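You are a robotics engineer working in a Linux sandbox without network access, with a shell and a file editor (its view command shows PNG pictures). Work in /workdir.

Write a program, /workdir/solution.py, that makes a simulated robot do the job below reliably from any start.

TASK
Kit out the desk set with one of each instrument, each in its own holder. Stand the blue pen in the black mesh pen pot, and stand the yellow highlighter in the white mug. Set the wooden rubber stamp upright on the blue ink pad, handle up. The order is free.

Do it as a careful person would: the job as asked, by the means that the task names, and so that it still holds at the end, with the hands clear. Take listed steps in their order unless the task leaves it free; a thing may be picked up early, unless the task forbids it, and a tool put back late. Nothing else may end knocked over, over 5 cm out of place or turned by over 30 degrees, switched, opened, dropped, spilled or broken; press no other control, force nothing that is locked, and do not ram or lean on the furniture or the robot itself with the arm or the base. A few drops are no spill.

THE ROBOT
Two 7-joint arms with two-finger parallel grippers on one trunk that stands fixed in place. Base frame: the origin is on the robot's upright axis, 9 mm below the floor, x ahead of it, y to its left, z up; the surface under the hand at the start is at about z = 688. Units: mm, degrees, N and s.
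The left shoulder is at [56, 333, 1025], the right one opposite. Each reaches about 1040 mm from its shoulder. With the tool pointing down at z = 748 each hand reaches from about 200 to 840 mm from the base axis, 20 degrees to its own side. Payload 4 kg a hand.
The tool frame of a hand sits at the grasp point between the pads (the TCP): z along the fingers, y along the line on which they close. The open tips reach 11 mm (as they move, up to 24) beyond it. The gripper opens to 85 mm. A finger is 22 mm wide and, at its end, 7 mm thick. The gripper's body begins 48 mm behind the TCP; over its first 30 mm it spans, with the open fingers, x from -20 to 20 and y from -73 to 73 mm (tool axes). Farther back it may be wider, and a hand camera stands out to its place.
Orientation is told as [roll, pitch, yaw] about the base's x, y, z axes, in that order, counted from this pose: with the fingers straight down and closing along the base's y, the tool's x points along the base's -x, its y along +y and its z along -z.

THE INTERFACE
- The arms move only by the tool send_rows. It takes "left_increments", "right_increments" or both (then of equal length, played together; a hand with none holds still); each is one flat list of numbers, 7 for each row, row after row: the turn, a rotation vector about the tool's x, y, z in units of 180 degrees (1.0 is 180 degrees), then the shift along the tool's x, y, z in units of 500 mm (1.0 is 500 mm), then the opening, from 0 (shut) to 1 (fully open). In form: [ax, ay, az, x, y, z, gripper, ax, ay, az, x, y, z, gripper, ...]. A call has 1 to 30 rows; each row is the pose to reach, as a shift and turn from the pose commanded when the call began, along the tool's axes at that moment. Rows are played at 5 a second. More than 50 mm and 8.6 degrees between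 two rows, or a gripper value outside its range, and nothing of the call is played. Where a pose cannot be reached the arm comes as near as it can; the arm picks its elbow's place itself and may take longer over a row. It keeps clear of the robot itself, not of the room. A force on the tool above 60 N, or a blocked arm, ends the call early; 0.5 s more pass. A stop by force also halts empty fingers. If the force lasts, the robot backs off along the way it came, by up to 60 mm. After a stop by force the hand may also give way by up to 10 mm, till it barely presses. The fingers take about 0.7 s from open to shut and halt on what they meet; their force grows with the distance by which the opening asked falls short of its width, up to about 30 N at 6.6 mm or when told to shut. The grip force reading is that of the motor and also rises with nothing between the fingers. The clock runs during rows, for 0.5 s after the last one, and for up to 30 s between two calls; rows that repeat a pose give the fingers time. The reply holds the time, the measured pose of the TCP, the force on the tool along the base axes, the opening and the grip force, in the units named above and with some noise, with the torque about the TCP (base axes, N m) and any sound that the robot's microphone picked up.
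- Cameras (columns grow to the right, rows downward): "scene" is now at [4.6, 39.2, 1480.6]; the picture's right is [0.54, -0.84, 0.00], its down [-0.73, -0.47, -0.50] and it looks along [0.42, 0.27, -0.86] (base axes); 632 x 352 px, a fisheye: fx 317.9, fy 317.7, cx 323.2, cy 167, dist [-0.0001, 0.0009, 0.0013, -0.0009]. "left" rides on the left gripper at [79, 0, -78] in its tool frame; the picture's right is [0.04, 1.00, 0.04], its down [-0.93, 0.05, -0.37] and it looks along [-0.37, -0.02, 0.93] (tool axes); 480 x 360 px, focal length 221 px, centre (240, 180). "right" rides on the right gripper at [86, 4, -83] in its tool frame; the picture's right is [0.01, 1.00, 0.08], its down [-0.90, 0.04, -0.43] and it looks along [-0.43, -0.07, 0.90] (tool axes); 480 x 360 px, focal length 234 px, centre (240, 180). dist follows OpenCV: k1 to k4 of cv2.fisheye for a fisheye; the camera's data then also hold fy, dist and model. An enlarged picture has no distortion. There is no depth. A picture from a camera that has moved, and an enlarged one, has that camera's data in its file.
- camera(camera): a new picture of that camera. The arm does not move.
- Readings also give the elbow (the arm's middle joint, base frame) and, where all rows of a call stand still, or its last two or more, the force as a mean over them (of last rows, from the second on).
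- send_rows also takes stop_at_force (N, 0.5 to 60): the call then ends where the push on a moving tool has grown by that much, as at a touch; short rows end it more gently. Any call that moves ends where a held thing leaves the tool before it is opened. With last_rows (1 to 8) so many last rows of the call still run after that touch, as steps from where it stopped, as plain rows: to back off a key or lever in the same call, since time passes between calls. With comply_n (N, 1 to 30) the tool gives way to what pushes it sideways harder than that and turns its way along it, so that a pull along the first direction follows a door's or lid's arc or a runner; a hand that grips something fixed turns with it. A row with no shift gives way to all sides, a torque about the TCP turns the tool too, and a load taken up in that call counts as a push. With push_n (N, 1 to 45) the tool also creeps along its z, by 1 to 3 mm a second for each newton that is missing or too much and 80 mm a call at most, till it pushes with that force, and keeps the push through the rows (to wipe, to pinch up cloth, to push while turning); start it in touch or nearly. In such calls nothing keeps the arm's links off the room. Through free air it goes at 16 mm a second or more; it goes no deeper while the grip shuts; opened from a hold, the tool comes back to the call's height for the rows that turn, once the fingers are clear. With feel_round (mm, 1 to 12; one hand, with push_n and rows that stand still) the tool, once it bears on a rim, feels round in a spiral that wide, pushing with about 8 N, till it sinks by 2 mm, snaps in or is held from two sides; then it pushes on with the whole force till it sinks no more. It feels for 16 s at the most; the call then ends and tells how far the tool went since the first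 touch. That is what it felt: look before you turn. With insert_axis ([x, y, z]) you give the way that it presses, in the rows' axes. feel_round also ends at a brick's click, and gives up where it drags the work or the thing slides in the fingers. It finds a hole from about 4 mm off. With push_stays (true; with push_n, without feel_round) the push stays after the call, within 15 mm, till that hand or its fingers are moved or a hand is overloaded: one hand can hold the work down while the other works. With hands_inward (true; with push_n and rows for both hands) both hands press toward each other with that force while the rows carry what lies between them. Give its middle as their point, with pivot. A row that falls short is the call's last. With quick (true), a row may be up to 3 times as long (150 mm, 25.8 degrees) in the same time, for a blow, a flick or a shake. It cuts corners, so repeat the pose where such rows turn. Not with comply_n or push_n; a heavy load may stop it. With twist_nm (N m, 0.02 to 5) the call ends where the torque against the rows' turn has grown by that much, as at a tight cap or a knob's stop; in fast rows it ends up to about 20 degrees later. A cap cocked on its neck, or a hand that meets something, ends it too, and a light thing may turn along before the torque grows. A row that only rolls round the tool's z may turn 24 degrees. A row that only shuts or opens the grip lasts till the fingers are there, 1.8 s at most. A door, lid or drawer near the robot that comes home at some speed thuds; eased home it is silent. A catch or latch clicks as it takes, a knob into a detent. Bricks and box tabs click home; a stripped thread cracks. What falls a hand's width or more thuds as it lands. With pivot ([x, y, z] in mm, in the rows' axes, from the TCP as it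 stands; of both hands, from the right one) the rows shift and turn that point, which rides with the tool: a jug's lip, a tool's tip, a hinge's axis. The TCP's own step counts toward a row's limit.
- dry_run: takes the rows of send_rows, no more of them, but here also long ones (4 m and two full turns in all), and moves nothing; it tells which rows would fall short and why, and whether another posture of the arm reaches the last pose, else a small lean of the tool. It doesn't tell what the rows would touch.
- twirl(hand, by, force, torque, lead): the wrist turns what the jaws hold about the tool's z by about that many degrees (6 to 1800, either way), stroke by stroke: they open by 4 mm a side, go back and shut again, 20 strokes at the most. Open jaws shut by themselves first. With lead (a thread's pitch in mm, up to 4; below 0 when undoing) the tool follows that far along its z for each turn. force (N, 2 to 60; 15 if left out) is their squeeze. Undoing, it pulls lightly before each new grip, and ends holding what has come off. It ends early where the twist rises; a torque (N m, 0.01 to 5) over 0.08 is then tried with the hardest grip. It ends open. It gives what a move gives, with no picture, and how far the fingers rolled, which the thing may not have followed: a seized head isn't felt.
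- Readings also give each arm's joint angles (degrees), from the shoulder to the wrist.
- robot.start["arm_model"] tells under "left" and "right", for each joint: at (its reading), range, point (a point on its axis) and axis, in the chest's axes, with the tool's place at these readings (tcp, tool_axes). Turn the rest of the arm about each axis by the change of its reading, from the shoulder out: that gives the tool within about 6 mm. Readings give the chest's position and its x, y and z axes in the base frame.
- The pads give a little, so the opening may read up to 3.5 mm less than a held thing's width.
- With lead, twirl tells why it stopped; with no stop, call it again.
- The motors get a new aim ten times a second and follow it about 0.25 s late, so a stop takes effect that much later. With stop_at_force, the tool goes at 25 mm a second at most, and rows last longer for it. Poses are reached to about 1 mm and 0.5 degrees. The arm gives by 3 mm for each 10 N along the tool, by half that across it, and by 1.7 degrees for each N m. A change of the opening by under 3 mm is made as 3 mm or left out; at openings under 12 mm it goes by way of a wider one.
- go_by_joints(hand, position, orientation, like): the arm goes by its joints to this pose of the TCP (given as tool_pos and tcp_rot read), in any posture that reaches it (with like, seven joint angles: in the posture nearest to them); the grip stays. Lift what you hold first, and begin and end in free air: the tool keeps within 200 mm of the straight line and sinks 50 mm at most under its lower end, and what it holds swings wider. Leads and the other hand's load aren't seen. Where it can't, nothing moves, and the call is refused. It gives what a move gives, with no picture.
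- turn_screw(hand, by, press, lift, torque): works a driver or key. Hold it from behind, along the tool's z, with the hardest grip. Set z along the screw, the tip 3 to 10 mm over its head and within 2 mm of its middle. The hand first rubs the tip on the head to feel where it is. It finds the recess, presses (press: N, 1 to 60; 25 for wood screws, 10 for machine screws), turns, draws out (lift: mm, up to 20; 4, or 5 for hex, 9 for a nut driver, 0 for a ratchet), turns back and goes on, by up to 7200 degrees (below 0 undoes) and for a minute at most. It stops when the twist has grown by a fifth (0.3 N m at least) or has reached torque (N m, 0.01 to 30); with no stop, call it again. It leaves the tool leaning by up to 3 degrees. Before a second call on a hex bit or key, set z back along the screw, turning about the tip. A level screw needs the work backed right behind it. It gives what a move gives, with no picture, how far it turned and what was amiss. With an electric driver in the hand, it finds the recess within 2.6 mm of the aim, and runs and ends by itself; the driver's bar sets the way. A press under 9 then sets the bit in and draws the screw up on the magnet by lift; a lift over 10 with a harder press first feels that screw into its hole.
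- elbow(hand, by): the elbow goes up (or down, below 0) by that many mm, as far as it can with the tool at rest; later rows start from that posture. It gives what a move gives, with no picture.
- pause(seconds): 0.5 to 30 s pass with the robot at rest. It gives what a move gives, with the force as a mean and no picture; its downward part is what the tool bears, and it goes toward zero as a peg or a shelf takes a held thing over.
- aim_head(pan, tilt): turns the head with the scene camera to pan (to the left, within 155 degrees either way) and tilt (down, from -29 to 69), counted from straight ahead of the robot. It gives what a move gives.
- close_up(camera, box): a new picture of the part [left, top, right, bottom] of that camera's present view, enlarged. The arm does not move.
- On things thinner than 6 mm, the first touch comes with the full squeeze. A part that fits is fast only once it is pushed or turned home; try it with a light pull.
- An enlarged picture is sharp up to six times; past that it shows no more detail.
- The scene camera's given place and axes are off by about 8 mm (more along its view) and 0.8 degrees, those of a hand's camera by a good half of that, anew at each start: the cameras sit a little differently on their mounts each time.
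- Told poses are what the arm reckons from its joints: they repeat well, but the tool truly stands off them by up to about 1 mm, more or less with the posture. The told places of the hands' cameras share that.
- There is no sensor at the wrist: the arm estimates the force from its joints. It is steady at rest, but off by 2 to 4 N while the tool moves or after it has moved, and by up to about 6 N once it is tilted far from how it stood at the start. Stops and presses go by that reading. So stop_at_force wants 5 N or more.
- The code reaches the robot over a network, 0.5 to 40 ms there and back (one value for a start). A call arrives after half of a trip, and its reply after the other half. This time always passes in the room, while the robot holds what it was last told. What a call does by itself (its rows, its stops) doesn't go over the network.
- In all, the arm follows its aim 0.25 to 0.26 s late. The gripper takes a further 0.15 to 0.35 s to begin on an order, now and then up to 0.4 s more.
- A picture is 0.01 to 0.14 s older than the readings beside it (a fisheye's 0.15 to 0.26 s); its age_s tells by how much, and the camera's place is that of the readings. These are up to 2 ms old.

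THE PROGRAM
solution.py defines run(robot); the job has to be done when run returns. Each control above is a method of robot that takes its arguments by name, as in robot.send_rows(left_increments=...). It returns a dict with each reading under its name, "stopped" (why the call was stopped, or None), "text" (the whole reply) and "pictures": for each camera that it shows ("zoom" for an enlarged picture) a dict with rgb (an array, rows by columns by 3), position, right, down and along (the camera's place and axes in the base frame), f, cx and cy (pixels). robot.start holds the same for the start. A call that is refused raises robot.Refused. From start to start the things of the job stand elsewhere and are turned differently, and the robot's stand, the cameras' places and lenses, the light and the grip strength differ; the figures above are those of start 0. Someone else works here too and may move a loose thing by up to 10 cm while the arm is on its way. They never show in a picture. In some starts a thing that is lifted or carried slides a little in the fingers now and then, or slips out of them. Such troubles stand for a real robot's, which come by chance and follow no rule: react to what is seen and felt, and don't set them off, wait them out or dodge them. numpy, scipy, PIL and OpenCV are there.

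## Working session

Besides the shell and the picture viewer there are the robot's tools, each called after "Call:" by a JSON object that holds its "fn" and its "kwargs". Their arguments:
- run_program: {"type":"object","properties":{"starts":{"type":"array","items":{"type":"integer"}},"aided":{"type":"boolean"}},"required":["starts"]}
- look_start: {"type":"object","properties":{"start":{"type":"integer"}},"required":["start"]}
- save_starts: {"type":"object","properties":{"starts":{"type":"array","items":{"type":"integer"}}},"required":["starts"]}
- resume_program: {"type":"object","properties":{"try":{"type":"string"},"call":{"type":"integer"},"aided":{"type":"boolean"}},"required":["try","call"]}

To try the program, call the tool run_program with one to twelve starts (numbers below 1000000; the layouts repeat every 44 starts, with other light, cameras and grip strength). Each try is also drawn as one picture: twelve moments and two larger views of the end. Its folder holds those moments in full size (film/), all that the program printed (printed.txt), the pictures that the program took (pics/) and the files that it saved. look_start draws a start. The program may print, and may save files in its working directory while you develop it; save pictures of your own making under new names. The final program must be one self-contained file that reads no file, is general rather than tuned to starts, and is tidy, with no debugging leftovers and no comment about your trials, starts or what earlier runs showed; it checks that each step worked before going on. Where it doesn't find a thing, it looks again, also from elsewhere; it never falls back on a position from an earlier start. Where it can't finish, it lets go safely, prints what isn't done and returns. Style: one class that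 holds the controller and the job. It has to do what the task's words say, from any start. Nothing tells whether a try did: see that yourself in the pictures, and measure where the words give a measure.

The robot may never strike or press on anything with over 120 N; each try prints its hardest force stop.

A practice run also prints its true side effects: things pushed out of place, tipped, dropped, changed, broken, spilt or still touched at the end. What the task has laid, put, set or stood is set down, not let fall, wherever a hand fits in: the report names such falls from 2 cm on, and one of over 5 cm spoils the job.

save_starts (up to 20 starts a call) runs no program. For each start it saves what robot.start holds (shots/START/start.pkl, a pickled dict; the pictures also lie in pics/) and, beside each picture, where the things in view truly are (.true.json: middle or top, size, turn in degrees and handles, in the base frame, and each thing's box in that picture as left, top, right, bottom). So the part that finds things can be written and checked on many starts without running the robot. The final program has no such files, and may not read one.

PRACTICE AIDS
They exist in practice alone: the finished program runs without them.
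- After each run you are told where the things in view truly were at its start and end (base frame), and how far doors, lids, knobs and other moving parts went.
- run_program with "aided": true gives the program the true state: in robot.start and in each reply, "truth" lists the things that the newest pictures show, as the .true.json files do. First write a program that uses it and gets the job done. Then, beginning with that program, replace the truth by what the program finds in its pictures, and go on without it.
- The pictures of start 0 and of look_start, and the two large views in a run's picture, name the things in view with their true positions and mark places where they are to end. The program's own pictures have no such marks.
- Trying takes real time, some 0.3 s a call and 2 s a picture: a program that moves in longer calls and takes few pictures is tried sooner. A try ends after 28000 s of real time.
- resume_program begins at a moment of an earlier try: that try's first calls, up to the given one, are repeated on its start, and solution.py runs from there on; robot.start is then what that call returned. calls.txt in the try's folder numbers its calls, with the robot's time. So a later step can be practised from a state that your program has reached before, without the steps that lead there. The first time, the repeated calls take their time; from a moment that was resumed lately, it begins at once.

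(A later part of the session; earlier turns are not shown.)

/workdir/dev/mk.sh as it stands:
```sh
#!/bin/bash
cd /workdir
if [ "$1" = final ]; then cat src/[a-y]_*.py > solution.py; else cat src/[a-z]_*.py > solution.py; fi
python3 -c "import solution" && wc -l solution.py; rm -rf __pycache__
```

```bash
cd /workdir && dev/mk.sh final && awk 'length>100' solution.py | wc -l; grep -n -i -E "truth|debug|trial|start [0-9]|open\(|imwrite|save" solution.py; python3 -m pyflakes solution.py 2>&1 | head; sed -n 1,420p solution.py
```

```text
1917 solution.py
0
python3.13: No module named pyflakes
"""Kits out the desk set: pen into the pen pot, highlighter into the mug, stamp onto the ink pad.

The cameras first map the cabinet top. Each instrument is then taken with a grip that is planned
together with its placing, clear of all that was mapped. Pen and highlighter (the rods) are taken
near one end with the hand slanted, so that slanting the hand the other way stands them up.
Everything is set down by touch, and each step is checked in the readings or in a picture.

An instrument that has been moved or has slipped is looked for again. Where the hands have no room
at it, it is first laid aside or nudged into the open. Units: mm, degrees, N.
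"""
from collections import Counter
from itertools import combinations, product
from types import SimpleNamespace as Record

import cv2
import numpy as np
from scipy.optimize import least_squares, minimize
from scipy.spatial.distance import cdist
from scipy.spatial.transform import Rotation

PEN, HIGHLIGHTER, STAMP = "pen", "highlighter", "stamp"
POT, MUG, PAD = "pen pot", "mug", "ink pad"
FILE, SPONGE, TALL = CLUTTER = "magazine file", "sponge", "tall things"
HOLDER = {STAMP: PAD, HIGHLIGHTER: MUG, PEN: POT}
SIDE = {"left": 1, "right": -1}
OTHER = {"left": "right", "right": "left"}

UP = np.array([0.0, 0.0, 1.0])
FINGERS_DOWN = np.diag([-1.0, 1.0, -1.0])  # the tool's axes at roll, pitch and yaw 0
FULLY_OPEN = 85.0
CLEAR_SIGHT = np.array([-0.2, 0.0, 0.98])  # in tool axes: a hand camera's sight past the fingers
SURVEY_HEIGHT = 1190.0  # of the TCP, above all that stands on the cabinet

# Colours in the plane of log(R/G) and log(B/G), with the widest ring or label that interrupts them.
BLUE = Record(hue=124, tolerance=32, least=0.24, gap=5)
GREEN = Record(hue=-144, tolerance=25, least=0.3, gap=5)
YELLOW = Record(hue=-82, tolerance=20, least=0.33, gap=5)
WOOD_AND_RUBBER = Record(hue=-27, tolerance=49, least=0.22, gap=15)
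COLOUR = {PEN: BLUE, PAD: BLUE, HIGHLIGHTER: YELLOW, STAMP: WOOD_AND_RUBBER, SPONGE: GREEN}
LOOKALIKES = {PEN: (PAD, FILE), HIGHLIGHTER: (STAMP, SPONGE), STAMP: (HIGHLIGHTER, SPONGE)}
# Ranges of the length and the width of each thing's coloured patch, seen from above.
PATCH = {
    PAD: ((68, 145), (42, 95)),
    PEN: ((52, 120), (3, 21)),
    HIGHLIGHTER: ((80, 160), (9, 29)),
    STAMP: ((48, 125), (25, 85)),
    SPONGE: ((70, 135), (42, 95)),
}
# Along a rod, in lengths from its middle: the coloured part, where the fingers take either end,
# and the part without colour by which its ends are told apart.
ROD = {
    PEN: Record(radius=0.034, coloured=(-0.435, 0.137), holds=(-0.365, 0.315), mark=(0.17, 0.34)),
    HIGHLIGHTER: Record(radius=0.067, coloured=(-0.435, 0.495), holds=(-0.39, 0.38),
                        mark=(0.13, 0.16)),
}
KNOB_HEIGHT, KNOB_RADIUS = 0.82, 0.2  # in heights of the stamp
CUP_SLENDERNESS = 2.445  # height over outer radius, of mug and pen pot alike
TRAY_WIDTH, TRAY_HEIGHT = 0.738, 0.188  # in lengths of the tray
TRAY_FLOOR, PAD_TOP = 4.2, 16.0  # above the cabinet top
CUP_FLOOR, CUP_WALL = {POT: 3.0, MUG: 6.0}, {POT: 2.5, MUG: 4.5}  # thicknesses
RIM_LINE = {POT: 5.5, MUG: 0.5}  # how far below its top a cup's rim shows as a line

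HOVER = 75.0  # how far above a grip, or a place to set down, the straight way begins
LEAST_ROOM = 3.0  # between the hand and anything mapped
MAKESHIFT = 30.0  # the cost of a grip that only serves to move a thing aside
TOUCH_FORCE = 6.0
GOOD_MATCH = 0.55  # overlap of a thing's drawn and seen outline from which it counts as found
CLEAR_RIM = 0.23  # the same for the contrast along a cup's rim


# ---------------------------------------------------------------- geometry

def unit(vector):
    return vector / np.linalg.norm(vector, axis=-1, keepdims=True)


def turn(axis, degrees):
    """Rotation matrices about one unit axis, for one angle or an array of them."""
    x, y, z = axis
    cross = np.array([[0, -z, y], [z, 0, -x], [-y, x, 0]])
    angle = np.radians(np.asarray(degrees, float))[..., None, None]
    return np.eye(3) + np.sin(angle) * cross + (1 - np.cos(angle)) * (cross @ cross)


def heading(vector):
    return np.degrees(np.arctan2(vector[..., 1], vector[..., 0]))


def wrap(degrees):
    return (degrees + 180) % 360 - 180


def slanted(yaw, slant):
    """Tool axes with the camera towards yaw and the fingers swung that way from straight down."""
    return turn(UP, yaw) @ turn([0, 1, 0], -slant) @ np.diag([1.0, -1.0, -1.0])


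def circle(radius, height=0.0, count=24):
    angle = np.linspace(0, 2 * np.pi, count, endpoint=False)
    return np.column_stack([radius * np.cos(angle), radius * np.sin(angle), np.full(count, height)])


def corners(xs, ys, zs):
    return np.array(list(product(xs, ys, zs)), float)


def hull(points):
    """Corners of the convex hull of 2D points, in order of rising angle."""
    return points[cv2.convexHull(points.astype(np.float32, order="C"), returnPoints=False)[:, 0]]


def sides(polygon):
    """Outward normals and offsets of a convex polygon's sides."""
    edge = np.roll(polygon, -1, axis=0) - polygon
    real = np.linalg.norm(edge, axis=1) > 1e-3
    normal = unit(edge[real][:, ::-1] * [1, -1])
    return normal, np.sum(normal * polygon[real], axis=1)


def prism(points, top, margin=0.0, wall=np.inf):
    """An obstacle: the hull of the points seen from above, grown by margin, up to the height top.

    With a wall thickness it is hollow.
    """
    grown = hull(np.asarray(points)[:, :2])[:, None] + circle(max(margin, 0.5), count=12)[:, :2]
    outline = cv2.approxPolyDP(hull(grown.reshape(-1, 2)).astype(np.float32), 0.3, True)[:, 0]
    normal, offset = sides(hull(outline.astype(float)))
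    return Record(normal=normal, offset=offset, top=top, wall=wall, outline=outline)


def prism_distance(block, points):
    beside = block.normal @ points[..., :2].reshape(-1, 2).T - block.offset[:, None]
    beside = beside.max(axis=0).reshape(points.shape[:-1])
    beside = np.maximum(beside, -beside - block.wall)
    above = points[..., 2] - block.top
    outside = np.sqrt(np.maximum(beside, 0) ** 2 + np.maximum(above, 0) ** 2)
    return outside + np.minimum(np.maximum(beside, above), 0)


def level_grid(middle, yaw, half_x, half_y, step):
    """Points of a level, turned grid; its first index runs along the direction yaw."""
    axes = turn(UP, yaw)
    x = step * np.arange(-round(half_x / step), round(half_x / step) + 1)
    y = step * np.arange(-round(half_y / step), round(half_y / step) + 1)
    return np.asarray(middle) + x[:, None, None] * axes[:, 0] + y[None, :, None] * axes[:, 1]


def changed(record, **fields):
    return Record(**{**vars(record), **fields})


def local_minimum(misfit, first, steps):
    """Minimises a rough function from the first values, with steps of about this size."""
    simplex = first + np.eye(len(first) + 1, len(first)) * steps
    return minimize(misfit, first, method="Nelder-Mead",
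                    options={"xatol": 0.05, "fatol": 1e-3, "initial_simplex": simplex})


def cheapest(options, failure=None):
    """The option with the least cost; an infinite cost means that it can't be done."""
    options = [option for option in options if np.isfinite(option.cost)]
    if not options:
        raise RuntimeError(failure)
    return min(options, key=lambda option: option.cost)


# ---------------------------------------------------------------- the things' shapes
# A thing has a place, axes and a size. A rod's place is its middle, its x runs to the writing end
# and its size is its length. The stamp's place is the middle of its rubber, its z runs to the knob
# and its size is its height. The pad's place is the middle of its blue face, its size its length.

def on_thing(thing, points):
    return thing.place + (np.asarray(points, float) * thing.size) @ thing.axes.T


def along_rod(rod, fractions):
    return rod.place + np.multiply.outer(np.asarray(fractions) * rod.size, rod.axes[:, 0])


def middle_of(thing):
    return on_thing(thing, [0, 0, 0.5]) if thing.name == STAMP else thing.place


def grip_width(thing):
    return 2 * thing.size * (ROD[thing.name].radius if thing.name in ROD else KNOB_RADIUS)


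def seen_from_tool(thing, tcp, tool):
    return changed(thing, place=tool.T @ (thing.place - tcp), axes=tool.T @ thing.axes)


def carried(held, tcp, tool):
    return changed(held, place=tcp + tool @ held.place, axes=tool @ held.axes)


def tool_poses(held, places, axes):
    """The poses of the tool that bring a thing, held in this way, to the places and axes."""
    tool = axes @ held.axes.T
    return places - tool @ held.place, tool


def rod_axes(direction):
    """Axes with x in this direction and y level."""
    return turn(UP, heading(direction)) @ turn([0, 1, 0], -np.degrees(np.arcsin(direction[2])))


def coloured_parts(name):
    """Convex point sets, in sizes of the thing, that make up its coloured outline."""
    if name == PAD:
        return [corners((-0.5, 0.5), (-0.32, 0.32), [0])]
    if name in ROD:
        rings = [circle(ROD[name].radius, end, 16) for end in ROD[name].coloured]
        return [np.vstack(rings)[:, [2, 0, 1]]]
    knob = ((0.095, 0.5), (0.17, 0.7), (0.198, 0.8), (0.195, 0.87), (0.145, 0.95), (0.02, 1.0))
    return [corners((-0.39, 0.39), (-0.195, 0.195), (0.02, 0.27)),
            np.vstack([circle(0.11, 0.27, 12), circle(0.095, 0.55, 12)]),
            np.vstack([circle(radius, height, 16) for radius, height in knob])]


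def thing_balls(thing):
    """Balls (x, y, z, radius) that fill a thing."""
    if thing.name in ROD:
        balls = [[x, 0, 0, ROD[thing.name].radius] for x in np.linspace(-0.45, 0.45, 11)]
    elif thing.name == PAD:
        balls = [[x, y, -0.06, 0.06] for x in (-0.44, -0.15, 0.15, 0.44) for y in (-0.26, 0, 0.26)]
    else:
        balls = [[x, y, 0.14, 0.14] for x in (-0.29, 0, 0.29) for y in (-0.09, 0.09)]
        balls += [[0, 0, 0.5, 0.12], [0, 0, KNOB_HEIGHT, KNOB_RADIUS]]
    balls = np.array(balls)
    return np.column_stack([on_thing(thing, balls[:, :3]), balls[:, 3] * thing.size])


def underside(thing):
    balls = thing_balls(thing)
    return (balls[:, 2] - balls[:, 3]).min()


def pushed(thing, point, shift):
    """About where a thing that lies on a table ends when one point of it is pushed along."""
    middle, inertia = middle_of(thing), thing.size ** 2 / 12
    lever = np.cross(point - middle, unit(shift))[2]
    share = inertia / (inertia + lever ** 2)
    spin = turn(UP, np.degrees(np.arctan(np.linalg.norm(shift) * share * lever / inertia)))
    place = middle + spin @ (thing.place - middle) + share * shift
    return changed(thing, place=place, axes=spin @ thing.axes)


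def thing_prisms(thing):
    if thing.name in ROD:
        radius = ROD[thing.name].radius * thing.size
        spine = along_rod(thing, np.linspace(-0.47, 0.47, 4))
        return [prism(spine[k:k + 2], spine[k:k + 2, 2].max() + radius, radius) for k in range(3)]
    parts = [on_thing(thing, part) for part in coloured_parts(STAMP)]
    return [prism(part, part[:, 2].max(), 1) for part in parts]


# ---------------------------------------------------------------- the arms

def read_arm(start, hand):
    """The arm's joints and the hand camera's mount, from the readings at the start."""
    model, picture = start["arm_model"][hand], start["pictures"][hand]
    chest, origin = np.array(start["chest axes"]).T, np.array(start["chest position"])
    tcp, tool = origin + chest @ model["tcp"], chest @ np.array(model["tool_axes"]).T
    return Record(at=np.array(model["at"]), range=np.array(model["range"]),
                  points=origin + np.array(model["point"]) @ chest.T,
                  axes=unit(np.array(model["axis"]) @ chest.T), tcp=tcp, tool=tool,
                  camera=tool.T @ (picture["position"] - tcp), sight=tool.T @ picture["along"])


def forward(arm, joints):
    """For each posture: the TCP, the tool's axes, and a point and the axis of each joint."""
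    joints = np.atleast_2d(joints)
    rotation, shift = np.tile(np.eye(3), (len(joints), 1, 1)), np.zeros((len(joints), 3))
    points, axes = [], []
    for k in range(7):
        points.append(rotation @ arm.points[k] + shift)
        axes.append(rotation @ arm.axes[k])
        rotation = rotation @ turn(arm.axes[k], joints[:, k] - arm.at[k])
        shift = points[-1] - rotation @ arm.points[k]
    return rotation @ arm.tcp + shift, rotation @ arm.tool, np.stack(points, 1), np.stack(axes, 1)


def refine_joints(arm, joints, places, axes=None):
    """Newton steps to the poses, the upper arm's twist kept; without axes, the wrist's joints too.

    Returns the joints and whether each pose was reached.
    """
    joints = np.array(joints, float, ndmin=2)
    free = [0, 1, 3] if axes is None else [0, 1, 3, 4, 5, 6]
    for _ in range(25):
        tcp, tool, points, joint_axes = forward(arm, joints)
        miss = (places - tcp) / 300
        rates = np.cross(joint_axes, tcp[:, None] - points) / 300
        if axes is not None:
            twist = Rotation.from_matrix(axes @ tool.transpose(0, 2, 1)).as_rotvec()
            miss, rates = np.hstack([miss, twist]), np.concatenate([rates, joint_axes], axis=2)
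        reached = np.linalg.norm(miss, axis=1) < 1e-3
        if reached.all():
            break
        rates = rates[:, free]
        normal = rates @ rates.transpose(0, 2, 1) + 1e-3 * np.eye(len(free))
        step = np.degrees(np.linalg.solve(normal, rates @ miss[..., None])[..., 0])
        joints[:, free] += step * 25 / np.maximum(np.abs(step).max(axis=1, keepdims=True), 25)
    return joints, reached


def elbow_up_guess(arm, places, axes, swivel, flip):
    """Joints that about reach the poses, elbow up; flip (1 or -1) picks the wrist's branch."""
    upper, fore = np.linalg.norm(arm.points[[3, 5]] - arm.points[[1, 3]], axis=1)
    reach = places - axes[:, :, 2] * np.linalg.norm(arm.tcp - arm.points[5]) - arm.points[1]
    span = np.clip(np.linalg.norm(reach, axis=1), 150, upper + fore - 1)
    joints = np.zeros((len(places), 7))
    rise = np.arccos((upper ** 2 + span ** 2 - fore ** 2) / (2 * upper * span))
    joints[:, 1] = np.degrees(np.arccos(unit(reach)[:, 2]) - rise)
    joints[:, 2] = swivel
    joints[:, 3] = np.degrees(np.arccos((span ** 2 - upper ** 2 - fore ** 2) / (2 * upper * fore)))
    wrist = forward(arm, joints)[2][:, 5]
    joints[:, 0] = wrap(heading(reach) - heading(wrist - arm.points[1])) * np.sign(arm.axes[0, 2])
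    _, straight, _, joint_axes = forward(arm, joints)
    sense = np.sign((joint_axes[0, 4:] @ straight[0])[[0, 1, 2], [2, 1, 2]])
    rest, flip = straight.transpose(0, 2, 1) @ axes, flip * sense[1]
    joints[:, 4:] = sense * np.degrees(np.column_stack([
        np.arctan2(flip * rest[:, 1, 2], flip * rest[:, 0, 2]),
        flip * np.arccos(np.clip(rest[:, 2, 2], -1, 1)),
        np.arctan2(flip * rest[:, 2, 1], -flip * rest[:, 2, 0])]))
    return joints


def joint_room(arm, joints):
    return np.minimum(joints - arm.range[:, 0], arm.range[:, 1] - joints).min(axis=-1)


def finger_reach(gap):
    """How far the finger tips stand beyond the TCP; they swing on links of 57 mm."""
    return np.sqrt(57.1 ** 2 - 0.94 * (gap / 2 - 5.2) ** 2) - 33.1


def hand_balls(arm, gap):
    """Balls (x, y, z, radius) that fill the hand and the wrist, in the tool's frame."""
    half, tip = gap / 2, finger_reach(gap)
    finger = [[x, half + 3.5, tip - z, 3.5] for x in (-8, 0, 8) for z in (3, 9)]
    finger += [[x, half + y, tip - z, 7] for x in (-5, 5)
               for y, z in ((7, 13), (7, 22), (7, 31), (10, 25), (13, 37))]
    outer = np.linspace([half + 23, tip - 49], [58 + 0.16 * half, 1.5 * tip - 103], 5)
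    inner = np.linspace([half + 8, tip - 43], [13, -76], 5)
    finger += [[x, y, z, 9] for x in (-7, 7) for y, z in outer]
    finger += [[x, y, z, 8] for x in (-11, 11) for y, z in inner]
    finger += [[0, 13, -65, 18], [0, 30, -82, 20], [57, 10, -153, 22], [57, 28, -153, 22]]
    finger = np.array(finger)
    wrist = [[0, 0, -z, 42] for z in (122, 150, 180, 210)] + [[0, 0, -z, 48] for z in (245, 280)]
    camera = arm.camera - 18 * arm.sight
    fittings = [[-43, 0, -102, 24], [*camera, 24], [*(camera + [38, 0, -125]) / 2, 12]]
    return np.vstack([finger, finger * [1, -1, 1, 1], wrist, fittings])


def arm_balls(arm, joints, tool_balls):
    """Centres (for each posture) and radii of the balls of tool, forearm and upper arm."""
    tcp, tool, points, _ = forward(arm, joints)
    fore = np.linspace(points[:, 5], points[:, 3], 8, axis=1)
    upper = np.linspace(points[:, 3], points[:, 1], 9, axis=1)[:, 1:5]
    centres = tcp[:, None] + tool_balls[:, :3] @ tool.transpose(0, 2, 1)
    return np.concatenate([centres, fore, upper], axis=1), np.r_[tool_balls[:, 3], [54.0] * 12]


# ---------------------------------------------------------------- pictures

def project(view, points):
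    local = (np.asarray(points, float) - view.place) @ view.axes
    return view.centre + view.f * local[..., :2] / np.maximum(local[..., 2:], 1.0)


def rays(view, pixels):
    flat = (np.asarray(pixels, float) - view.centre) / view.f
    return unit(flat @ view.axes[:, :2].T + view.axes[:, 2])


def onto_level(view, pixels, height):
    ray = rays(view, pixels)
    return view.place + ray * (height - view.place[2]) / np.minimum(ray[..., 2:], -0.05)


def pixels_per_mm(view, point):
    return view.f / max((point - view.place) @ view.axes[:, 2], 40.0)


def sample(image, pixels):
    """The image's values at an array of pixel positions; 0 outside the image."""
    pixels = np.clip(pixels, -9999, 9999).astype(np.float32)
    table = pixels.reshape(-1, pixels.shape[-2], 2)
    values = cv2.remap(np.asarray(image, np.float32), table, None, cv2.INTER_LINEAR)
    return values.reshape(pixels.shape[:-1])


def shows(view, points):
    """Whether each point is in the picture and not behind the robot."""
    return sample(view.clear, project(view, np.atleast_2d(points))) > 0.99


def showing(thing, views):
    return [view for view in views if shows(view, thing_balls(thing)[:, :3]).mean() > 0.3]


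def disc(radius):
    return cv2.getStructuringElement(cv2.MORPH_ELLIPSE, (2 * int(round(radius)) + 1,) * 2)


def blur(image, sigma):
    return cv2.GaussianBlur(np.asarray(image, np.float32), (0, 0), sigma)


def colour_strength(view, colour):
    return view.chroma * (np.abs(wrap(view.hue - colour.hue)) < colour.tolerance)


def distance_from(mask):
    return cv2.distanceTransform((mask == 0).astype(np.uint8), cv2.DIST_L2, 5)


def colour_mask(view, colour, scale, level=None):
    """The pixels of a colour, with its gaps closed; scale is in pixels per mm."""
```

```bash
cd /workdir && sed -n 420,900p solution.py
```

```text
    """The pixels of a colour, with its gaps closed; scale is in pixels per mm."""
    mask = (colour_strength(view, colour) > (level or colour.least)).astype(np.uint8)
    bridge = max(scale * colour.gap / 2, 1)
    outside = distance_from(cv2.medianBlur(mask, 3)) > bridge
    return (distance_from(outside) > bridge).astype(np.uint8)


def outlines(mask, least=12):
    found, _ = cv2.findContours(mask, cv2.RETR_EXTERNAL, cv2.CHAIN_APPROX_NONE)
    return [line[:, 0].astype(float) for line in found if len(line) >= least]


def patches(view, name, height):
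    """Outlines of the patches of a thing's colour that lie wholly in sight.

    Pieces that nearly touch count as one patch, since rings divide the rods' colour.
    """
    scale = view.f / max(view.place[2] - height, 150)
    mask = colour_mask(view, COLOUR[name], 0.7 * scale)
    count, group = cv2.connectedComponents(cv2.dilate(mask, disc(1 + 3 * scale)))
    pieces = [[] for _ in range(count)]
    for line in outlines(mask, 6):
        pieces[group[int(line[0, 1]), int(line[0, 0])]].append(line)
    inner = cv2.erode(view.clear, disc(2), borderValue=0)
    lines = [np.vstack(piece) for piece in pieces if piece]
    lines = [hull(line) for line in lines if len(line) > 20 and sample(inner, line).min() > 0.5]
    return [line for line in lines if cv2.contourArea(line.astype(np.float32)) > 15]


def centroid(polygon):
    moments = cv2.moments(polygon.astype(np.float32))
    return np.array([moments["m10"], moments["m01"]]) / moments["m00"]


def bounding_box(points):
    """Length, width and yaw of the smallest rectangle round the points, seen from above."""
    _, (first, second), yaw = cv2.minAreaRect(points[:, :2].astype(np.float32))
    return (first, second, yaw) if first >= second else (second, first, yaw + 90)


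def meeting_point(origins, directions):
    across = np.eye(3) - directions[:, :, None] * directions[:, None, :]
    return np.linalg.solve(across.sum(0), np.einsum("nij,nj->i", across, origins))


def triangulate(name, views, lowest, highest, slack):
    """Places where several views agree on a patch that looks like the thing, the best first."""
    seen = [(view, line) for view in views for line in patches(view, name, lowest)]
    if len(seen) < 2:
        return []
    origins = np.array([view.place for view, _ in seen])
    directions = np.array([rays(view, centroid(line)) for view, line in seen])
    (shortest, longest), (narrowest, widest) = PATCH[name]
    found = []
    for pair in map(list, combinations(range(len(seen)), 2)):
        if directions[pair[0]] @ directions[pair[1]] > 0.99:
            continue
        if any(set(pair) <= spot.support for spot in found):
            continue
        place = meeting_point(origins[pair], directions[pair])
        miss = np.linalg.norm(np.cross(place - origins, directions), axis=1)
        if miss[pair].max() > slack or not lowest < place[2] < highest:
            continue
        boxes = {k: bounding_box(onto_level(*seen[k], place[2]))
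                 for k in np.flatnonzero(miss < 2 * slack)}
        fits = [k for k, (length, width, _) in boxes.items()
                if shortest < length < longest and narrowest < width < widest]
        if set(pair) <= set(fits):
            steepest = min(fits, key=lambda k: directions[k, 2])
            length, width, yaw = boxes[steepest]
            found.append(Record(place=meeting_point(origins[fits], directions[fits]), yaw=yaw,
                                length=length, width=width, support=set(fits),
                                sightings=[seen[k] for k in fits]))
    return sorted(found, key=lambda spot: -len(spot.support))


def covered_by(view, parts):
    """The pixels that convex sets of points cover."""
    mask = np.zeros(view.grey.shape, np.uint8)
    for part in parts:
        ahead = part[(part - view.place) @ view.axes[:, 2] > 20]
        if len(ahead):
            polygon = hull(np.clip(project(view, ahead), -4000, 4000))
            cv2.fillConvexPoly(mask, np.round(polygon * 8).astype(np.int32), 1, shift=3)
    return mask


def over_rim(view, cup):
    """The view of a cup's inside: what the near wall hides is marked as hidden."""
    mouth = circle(cup.radius, cup.rim) + cup.place * [1, 1, 0]
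    whole = np.vstack([mouth, cup.place + circle(cup.radius)])
    near_wall = covered_by(view, [whole]) > covered_by(view, [mouth])
    return changed(view, clear=view.clear * ~near_wall)


def silhouette(view, thing):
    return covered_by(view, [on_thing(thing, part) for part in coloured_parts(thing.name)])


def mask_near(view, thing, reach):
    """The patches of the thing's colour that come within reach (mm) of where it is expected."""
    scale, colour = pixels_per_mm(view, middle_of(thing)), COLOUR[thing.name]
    distance = distance_from(silhouette(view, thing)) / scale
    strength = colour_strength(view, colour)[distance < reach]
    strength = strength[strength > colour.least]
    if strength.size < 40 * scale ** 2:
        return np.zeros(view.grey.shape, np.uint8)
    level = max(0.5 * np.median(strength), 0.7 * colour.least)
    mask = colour_mask(view, colour, scale, level) * (distance < 2 * reach + 10)
    _, group = cv2.connectedComponents(mask)
    return mask * np.isin(group, group[distance < reach])


def overlap(thing, views, masks):
    """How well a thing covers its colour's masks; a view counts by how much of it is in sight."""
    total, weight = 0.0, 0.0
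    for view, mask in zip(views, masks):
        drawn, clear = silhouette(view, thing), view.clear > 0.5
        in_sight = drawn[clear].sum() / max(drawn.sum(), 1)
        total += in_sight * np.sum((drawn & mask)[clear]) / max(np.sum((drawn | mask)[clear]), 1)
        weight += in_sight
    return total / max(weight, 0.25 * len(views), 0.4)


def looks_changed(before, after):
    """Whether two glimpses of a held thing differ by more than a fringe along its outline."""
    difference = (before.mask ^ after.mask) * (before.clear & after.clear)
    difference = cv2.morphologyEx(difference, cv2.MORPH_OPEN, disc(0.7 * before.scale))
    return difference.sum() >= 0.045 * before.mask[before.clear & after.clear].sum()


def fit_outline(thing, views, shift, twist, stretch=0.0, frame=np.eye(3), pivot=None, reach=10):
    """Moves a thing until its outline matches its colour's outline in the views.

    shift, twist (about pivot) and stretch tell how far it may be off, along the axes of frame.
    Returns the thing with the quality of the match, from 0 to 1.
    """
    pivot = middle_of(thing) if pivot is None else pivot
    spread = np.r_[shift, twist, stretch, 0.4]
    free = spread > 0
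    parts, edges = coloured_parts(thing.name), []
    for view in showing(thing, views):
        edge = np.vstack(outlines(mask_near(view, thing, reach)) or [np.zeros((1, 2))])
        edge = edge[sample(cv2.erode(view.clear, disc(2), borderValue=0), edge) > 0.5]
        if len(edge) > 15:
            edges.append((view, edge[::len(edge) // 150 + 1]))
    if not edges:
        return changed(thing, match=0.0)

    def moved(steps):
        change = np.zeros(8)
        change[free] = steps * spread[free]
        rotation = Rotation.from_rotvec(frame @ change[3:6], degrees=True).as_matrix()
        place = pivot + rotation @ (thing.place - pivot) + frame @ change[:3]
        size = thing.size * np.exp(change[6])
        return changed(thing, place=place, axes=rotation @ thing.axes, size=size), change[7]

    def misfit(steps, softness):
        guess, fringe = moved(steps)
        errors = []
        for view, edge in edges:
            borders = [sides(hull(project(view, on_thing(guess, part)))) for part in parts]
            outside = np.min([(edge @ normal.T - offset).max(1) for normal, offset in borders], 0)
            errors.append((outside + 0.5) / pixels_per_mm(view, pivot) - fringe)
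        errors = np.concatenate(errors) / softness
        return np.r_[np.sign(errors) * np.sqrt(np.log1p(errors ** 2)), steps]

    steps = np.zeros(free.sum())
    for softness in (6.0, 1.2):
        steps = least_squares(lambda s: misfit(s - 10, softness), steps + 10, diff_step=2e-4,
                              x_scale="jac", ftol=1e-4, max_nfev=25).x - 10
    fitted = moved(steps)[0]
    views = showing(fitted, views)
    masks = [mask_near(view, thing, reach) for view in views]
    return changed(fitted, match=overlap(fitted, views, masks))


def likeliest(guesses, views, reach):
    """The guesses at a thing's pose, all within reach of the first, with the best match first."""
    masks = [mask_near(view, guesses[0], reach) for view in views]
    return sorted(guesses, key=lambda guess: -overlap(guess, views, masks))


def turned_round(rod):
    """The rod with its ends swapped and its coloured part left where it is."""
    return changed(rod, place=along_rod(rod, sum(ROD[rod.name].coloured)),
                   axes=rod_axes(-rod.axes[:, 0]))


def mark_evidence(rod, views):
    """How well the pen's dark grip, or the highlighter's pale ring, shows where it should be."""
    spots = along_rod(rod, np.linspace(*ROD[rod.name].mark, 9))
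    if rod.name == PEN:
        return line_evidence(views, spots, rod.axes[:, 1], 12, -1).mean()
    return -sum(sample(view.chroma, project(view, spots)).min() for view in views)


def level_picture(view, grid):
    """The view's log brightness on a level grid, and where that is really seen."""
    pixels = project(view, grid)
    seen = (sample(view.clear, pixels) > 0.99).astype(np.float32)
    return sample(view.grey, pixels), cv2.erode(seen, disc(5))


def line_evidence(views, points, normals, width, sign):
    """For each point: how clearly the views show a thin bright (sign 1) or dark line through it."""
    total, count = 0.0, 0.0
    for view in views:
        pixels = [project(view, points + k * width * normals) for k in (-1, 0, 1)]
        before, on, after = (sign * sample(view.grey, p) for p in pixels)
        seen = (sample(view.clear, pixels[0]) > 0.99) & (sample(view.clear, pixels[2]) > 0.99)
        total = total + seen * (np.tanh((on - before) / 0.25) + np.tanh((on - after) / 0.25)) / 2
        count = count + seen
    return total / np.maximum(count, max(1, len(views) / 3))


def stereo_points(view, neighbours, heights):
    """Points on which a view and both its neighbours agree, found by sweeping level planes."""
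    def detail(picture):
        small = cv2.resize(picture.grey, None, fx=0.5, fy=0.5, interpolation=cv2.INTER_AREA)
        clear = cv2.erode(picture.clear, disc(8))[::2, ::2]
        return np.tanh((small - blur(small, 2)) / 0.15) * clear

    def window(image):
        return cv2.blur(image, (9, 9))

    own = detail(view)
    rows, columns = np.indices(own.shape)
    pixels = np.dstack([columns, rows]) * 2 + 0.5
    energy = window(own * own)
    others = [(other, detail(other)) for other in neighbours]
    scores = []
    for height in heights:
        points = onto_level(view, pixels, height)
        warped = [sample(image, project(other, points) / 2 - 0.25) for other, image in others]
        scores.append(np.min([2 * window(own * image) / (energy + window(image * image) + 0.015)
                              for image in warped], axis=0))
    scores = np.array(scores)
    best = heights[scores.argmax(0)]
    rival = np.where(np.abs(heights[:, None, None] - best) > 40, scores, -1).max(0)
    good = (scores.max(0) > np.maximum(0.55, rival + 0.15)) & (np.abs(own) > 0.2)
    return onto_level(view, pixels[good], best[good][:, None])


class DeskKitter:
    """The controller and the job."""

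    def __init__(self, robot):
        self.robot = robot
        self.readings = robot.start
        self.arms = {hand: read_arm(robot.start, hand) for hand in SIDE}
        self.opening = {hand: FULLY_OPEN for hand in SIDE}
        self.held = {hand: None for hand in SIDE}  # the held thing, in the tool's frame
        self.mount_error = {camera: np.zeros(6) for camera in (*SIDE, "scene")}
        self.top = Record(height=0.0)  # the cabinet top; once found, also its yaw, front and back
        self.things = {}
        shoulders = [prism(arm.points[[1]], 1080, 60) for arm in self.arms.values()]
        self.obstacles = {"trunk": [prism(corners((-150, 125), (-450, 450), [0]), 695),
                                    prism(corners((-150, 0), (-50, 50), [0]), 1560), *shoulders]}
        self.astray = set(HOLDER)  # instruments that have to be looked for
        self.fallen = set()  # instruments that slipped and have not been set down since
        self.done = set()
        self.tried = Counter()  # how often each grip has been used
        self.missed = Counter()  # how often each instrument was sought in vain
        self.random = np.random.default_rng(0)

    # ------------------------------------------------------------ readings

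    def pose(self, hand):
        turned = Rotation.from_euler("xyz", self.readings[f"{hand}_tcp_rot"], degrees=True)
        return np.array(self.readings[f"{hand}_tool_pos"]), turned.as_matrix() @ FINGERS_DOWN

    def joints(self, hand):
        return np.array(self.readings[f"{hand}_joint angles"])

    def gap(self, hand):
        return float(np.clip(self.readings[f"{hand}_finger_gap"], 0, FULLY_OPEN))

    def body(self, hand):
        """Centres and radii of the balls that fill an arm as it stands."""
        arm = self.arms[hand]
        centres, radii = arm_balls(arm, self.joints(hand), hand_balls(arm, self.gap(hand)))
        return centres[0] + self.pose(hand)[0] - forward(arm, self.joints(hand))[0], radii

    # ------------------------------------------------------------ cameras

    def view_from(self, camera, picture):
        """A picture as brightness and white-balanced colour, with what the robot hides marked."""
        smooth = blur(picture["rgb"], 0.8) + 5
        red, blue = (np.log(smooth[..., k] / smooth[..., 1]) for k in (0, 2))
        greyish = (np.abs(red) < 0.25) & (np.abs(blue + 0.07) < 0.3) & (smooth[..., 1] > 45)
        if greyish.any():
            red, blue = red - np.median(red[greyish]), blue - np.median(blue[greyish])
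        view = Record(camera=camera, told_place=np.array(picture["position"], float),
                      told_axes=np.column_stack([picture[k] for k in ("right", "down", "along")]),
                      f=picture["f"], centre=np.array([picture["cx"], picture["cy"]]) - 0.5,
                      grey=np.log(smooth.mean(axis=2) + 10), chroma=np.hypot(red, blue),
                      hue=np.degrees(np.arctan2(blue, red)), clear=np.ones(red.shape, np.float32),
                      bodies=[self.body(hand) for hand in SIDE])
        self.locate_view(view)
        return view

    @staticmethod
    def corrected(view, error):
        twist = Rotation.from_rotvec(error[3:], degrees=True).as_matrix()
        return changed(view, place=view.told_place + view.told_axes @ error[:3],
                       axes=view.told_axes @ twist)

    def locate_view(self, view):
        """Applies what is known of the camera's mount error to a view."""
        true = self.corrected(view, self.mount_error[view.camera])
        view.place, view.axes = true.place, true.axes
        view.clear[:] = 1
        for hand, (centres, radii) in zip(SIDE, view.bodies):
            radii = radii + (0 if hand == view.camera else 6)
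            depth = (centres - view.place) @ view.axes[:, 2]
            ahead = depth > radii + 10
            for (x, y), radius in zip(project(view, centres[ahead]), (radii / depth)[ahead]):
                cv2.circle(view.clear, (round(x), round(y)), round(radius * view.f), 0, -1)

    def snap(self, hand):
        return self.view_from(hand, self.robot.camera(camera=hand)["pictures"][hand])

    def zoom(self, camera, point, radius):
        """A list with an enlarged view of the ball round a point; empty if that is out of sight."""
        picture = self.robot.start["pictures"][camera]
        if camera == "scene":
            sight = unit(point - picture["position"])
            tilt = np.clip(np.degrees(np.arcsin(-sight[2])), -25, 68)
            self.readings = self.robot.aim_head(pan=float(heading(sight)), tilt=float(tilt))
            picture = self.robot.camera(camera=camera)["pictures"][camera]
        else:
            arm, (tcp, tool) = self.arms[camera], self.pose(camera)
            point = arm.tcp + arm.tool @ tool.T @ (point - tcp)
        axes = np.array([picture[k] for k in ("right", "down", "along")])
        local = axes @ (point - picture["position"])
        if local[2] < 30:
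            return []
        size = np.array(picture["rgb"].shape[1::-1], float)
        middle = np.array([picture["cx"], picture["cy"]]) + picture["f"] * local[:2] / local[2]
        if np.any(middle < 0) or np.any(middle > size):
            return []
        half = np.clip(picture["f"] * radius / local[2], 32, size[1] / 2)
        half = half * np.array([1 if camera == "scene" else 4 / 3, 1])
        middle = np.clip(middle, half, size - half)
        box = np.clip(np.r_[middle - half, middle + half], 0, np.r_[size, size])
        reply = self.robot.close_up(camera=camera, box=box.tolist())
        return [self.view_from(camera, reply["pictures"]["zoom"])]

    def look(self, point, radius):
        """Enlarged views of a place by all cameras that have it in sight."""
        return [view for camera in self.mount_error for view in self.zoom(camera, point, radius)]

    def finger_edges(self, hand, view):
        """Finds the edges of the open pads in a view: their points, pixels and pixel normals."""
        tcp, tool = self.pose(hand)
        half, tip = self.gap(hand) / 2, finger_reach(self.gap(hand))
        edges = [([-11, half, tip - 30], [-11, half, tip - 4]), ([-7, half, tip], [7, half, tip]),
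                 ([10.2, half + 1, tip - 0.8], [10.2, half + 6, tip - 0.8])]
        points, normals = [], []
        for side, ends in product((-1, 1), edges):
            line = tcp + (np.linspace(*ends, 10) * [1, side, 1]) @ tool.T
            first, last = project(view, line[[0, -1]])
            normal = unit((last - first)[::-1] * [1, -1])
            inside = project(view, tcp + tool @ [0, side * (half + 3), tip - 18])
            points.append(line)
            normals.append(np.tile(normal * np.sign(normal @ (first - inside)), (10, 1)))
        points, normals = np.vstack(points), np.vstack(normals)

        def contrast(pixels, width):
            grey = blur(view.grey, width / 1.5)
            return sample(grey, pixels + width * normals) - sample(grey, pixels - width * normals)

        shift = np.zeros(3)
        for span, step, width in ((14, 1.0, 3.0), (1.5, 0.25, 1.5)):
            steps = np.arange(-span, span + step / 2, step)
            shifts = shift + corners(steps, steps, 1.4 * steps) @ view.axes.T
            score = np.tanh(contrast(project(view, points + shifts[:, None]), width) / 0.3)
            shift = shifts[score.mean(axis=1).argmax()]
        pixels = project(view, points + shift)
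        offsets = np.arange(-4, 4.1, 0.25)
        profile = contrast(pixels + offsets[:, None, None] * normals, 1.5)
        sharp = profile.max(axis=0) > 0.08
        pixels = pixels + offsets[profile.argmax(axis=0), None] * normals
        return Record(view=view, points=points[sharp], pixels=pixels[sharp], normals=normals[sharp])

    def calibrate(self, fingers, spot):
        """Finds the cameras' mount errors together with the ink pad's rectangle.

        Each hand camera must see its own fingers where they are, and all cameras the same pad.
        """
        cameras = list(self.mount_error)
        spread = np.concatenate([np.array([4, 4, 6, 0.4, 0.4, 0.4]) * (1 if c in SIDE else 2)
                                 for c in cameras])
        rims = []
        for view, line in spot.sightings:
            closed = np.vstack([line, line[:1]])
            run = np.r_[0, np.cumsum(np.linalg.norm(np.diff(closed, axis=0), axis=1))]
            even = np.linspace(0, run[-1], 48, endpoint=False)
            rims.append((view, np.column_stack([np.interp(even, run, c) for c in closed.T])))

        def misfit(values):
            errors = dict(zip(cameras, (values[6:] * spread).reshape(-1, 6)))
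            place, yaw, half = values[:3], values[3], values[4:6]
            terms = []
            for edges in fingers:
                view = self.corrected(edges.view, errors[edges.view.camera])
                off = np.sum((project(view, edges.points) - edges.pixels) * edges.normals, axis=1)
                terms.append(off / view.f * 250)
            for view, rim in rims:
                view = self.corrected(view, errors[view.camera])
                flat = ((onto_level(view, rim, place[2]) - place) @ turn(UP, yaw))[:, :2]
                off = (np.abs(flat) - half).max(axis=1)
                terms.append((off - 0.9 * off.mean()) / (1 + 1 / pixels_per_mm(view, place)))
            terms = np.concatenate(terms)
            return np.r_[np.sign(terms) * np.sqrt(np.log1p(terms ** 2)), values[6:]]

        known = np.concatenate([self.mount_error[c] for c in cameras]) / spread
        first = np.r_[spot.place, spot.yaw, spot.length / 2, spot.width / 2, known]
        values = least_squares(misfit, first, x_scale="jac", ftol=1e-5, max_nfev=60).x
        self.mount_error = dict(zip(cameras, (values[6:] * spread).reshape(-1, 6)))
        self.things[PAD] = Record(name=PAD, place=values[:3], axes=turn(UP, values[3]),
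                                  size=2 * values[4])

    # ------------------------------------------------------------ finding things

    def from_front(self, points):
        return points @ turn(UP, self.top.yaw)[:, 0] - self.top.front

    def on_top(self, points, margin=0.0):
        """Whether points lie between the cabinet's front edge and the wall."""
        depth = self.from_front(points)
        return (depth > margin) & (depth < self.top.back - self.top.front - margin)

    def in_tray(self, points, margin=0.0):
        tray = self.things["tray"]
        half = tray.size * np.array([0.5, TRAY_WIDTH / 2])
        return (np.abs((points - tray.place) @ tray.axes)[..., :2] < half - margin).all(axis=-1)

    def find_top(self, views):
        """The cabinet top: a strip round the pad, paler than the floor and darker than the wall."""
        pad, step = self.things[PAD].place, 4
        height = pad[2] - PAD_TOP
        grid = level_grid([650, 0, height], 0, 600, 640, step)
        rise, count = 0.0, 0.0
        for view in views:
            grey, seen = level_picture(view, grid)
            rise = rise + seen * np.tanh(np.gradient(blur(grey, 1.5), axis=0) / 0.04)
            count = count + seen
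        rise = rise / np.maximum(count, 1)
        depths, best = np.arange(150, 1150, 2.0), (-np.inf,)
        for yaw in np.arange(-25, 25.1, 0.5):
            ahead, across = turn(UP, yaw)[:2, :2].T
            lines = depths[:, None, None] * ahead + np.arange(-560, 561, 8)[:, None] * across
            score = sample(rise, ((lines - grid[0, 0, :2]) / step)[..., ::-1]).mean(axis=1)
            front, back = depths[:, None], depths[None]
            valid = (np.abs(back - front - 450) < 90) & (front < pad[:2] @ ahead - 60)
            valid &= back > pad[:2] @ ahead + 60
            score = np.sqrt(np.maximum(score, 0))
            total = valid * (score[:, None] + score[None])
            near, far = np.unravel_index(total.argmax(), total.shape)
            best = max(best, (total.max(), yaw, depths[near], depths[far]))
        _, yaw, front, back = best
        self.top = Record(height=height, yaw=yaw, front=front, back=back)
        strip = [corners(span, (-2000, 2000), [0]) @ turn(UP, yaw).T
                 for span in ((front - 40, back), (back - 6, back + 900))]
        self.obstacles["cabinet"] = [prism(strip[0], height)]
        self.obstacles["wall"] = [prism(strip[1], 3000)]

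    @staticmethod
    def rim_evidence(name, views, x, y, foot, radius):
        rim = circle(1.0, count=60)
        points = [x, y, foot + CUP_SLENDERNESS * radius - RIM_LINE[name]] + rim * (radius - 1.2)
        return line_evidence(views, points, rim, 3.5, 1 if name == MUG else -1).mean()

    def find_cup(self, name, views, middle, reach, radii=np.arange(31, 49, 0.75)):
        """Finds the mug's pale rim or the pen pot's dark rim; returns how clearly it shows."""
        sign, step = (1 if name == MUG else -1), 1.5
        foot, guesses = self.top.height + TRAY_FLOOR, []
        for radius in radii:
            level = [*middle[:2], foot + CUP_SLENDERNESS * radius - RIM_LINE[name]]
```

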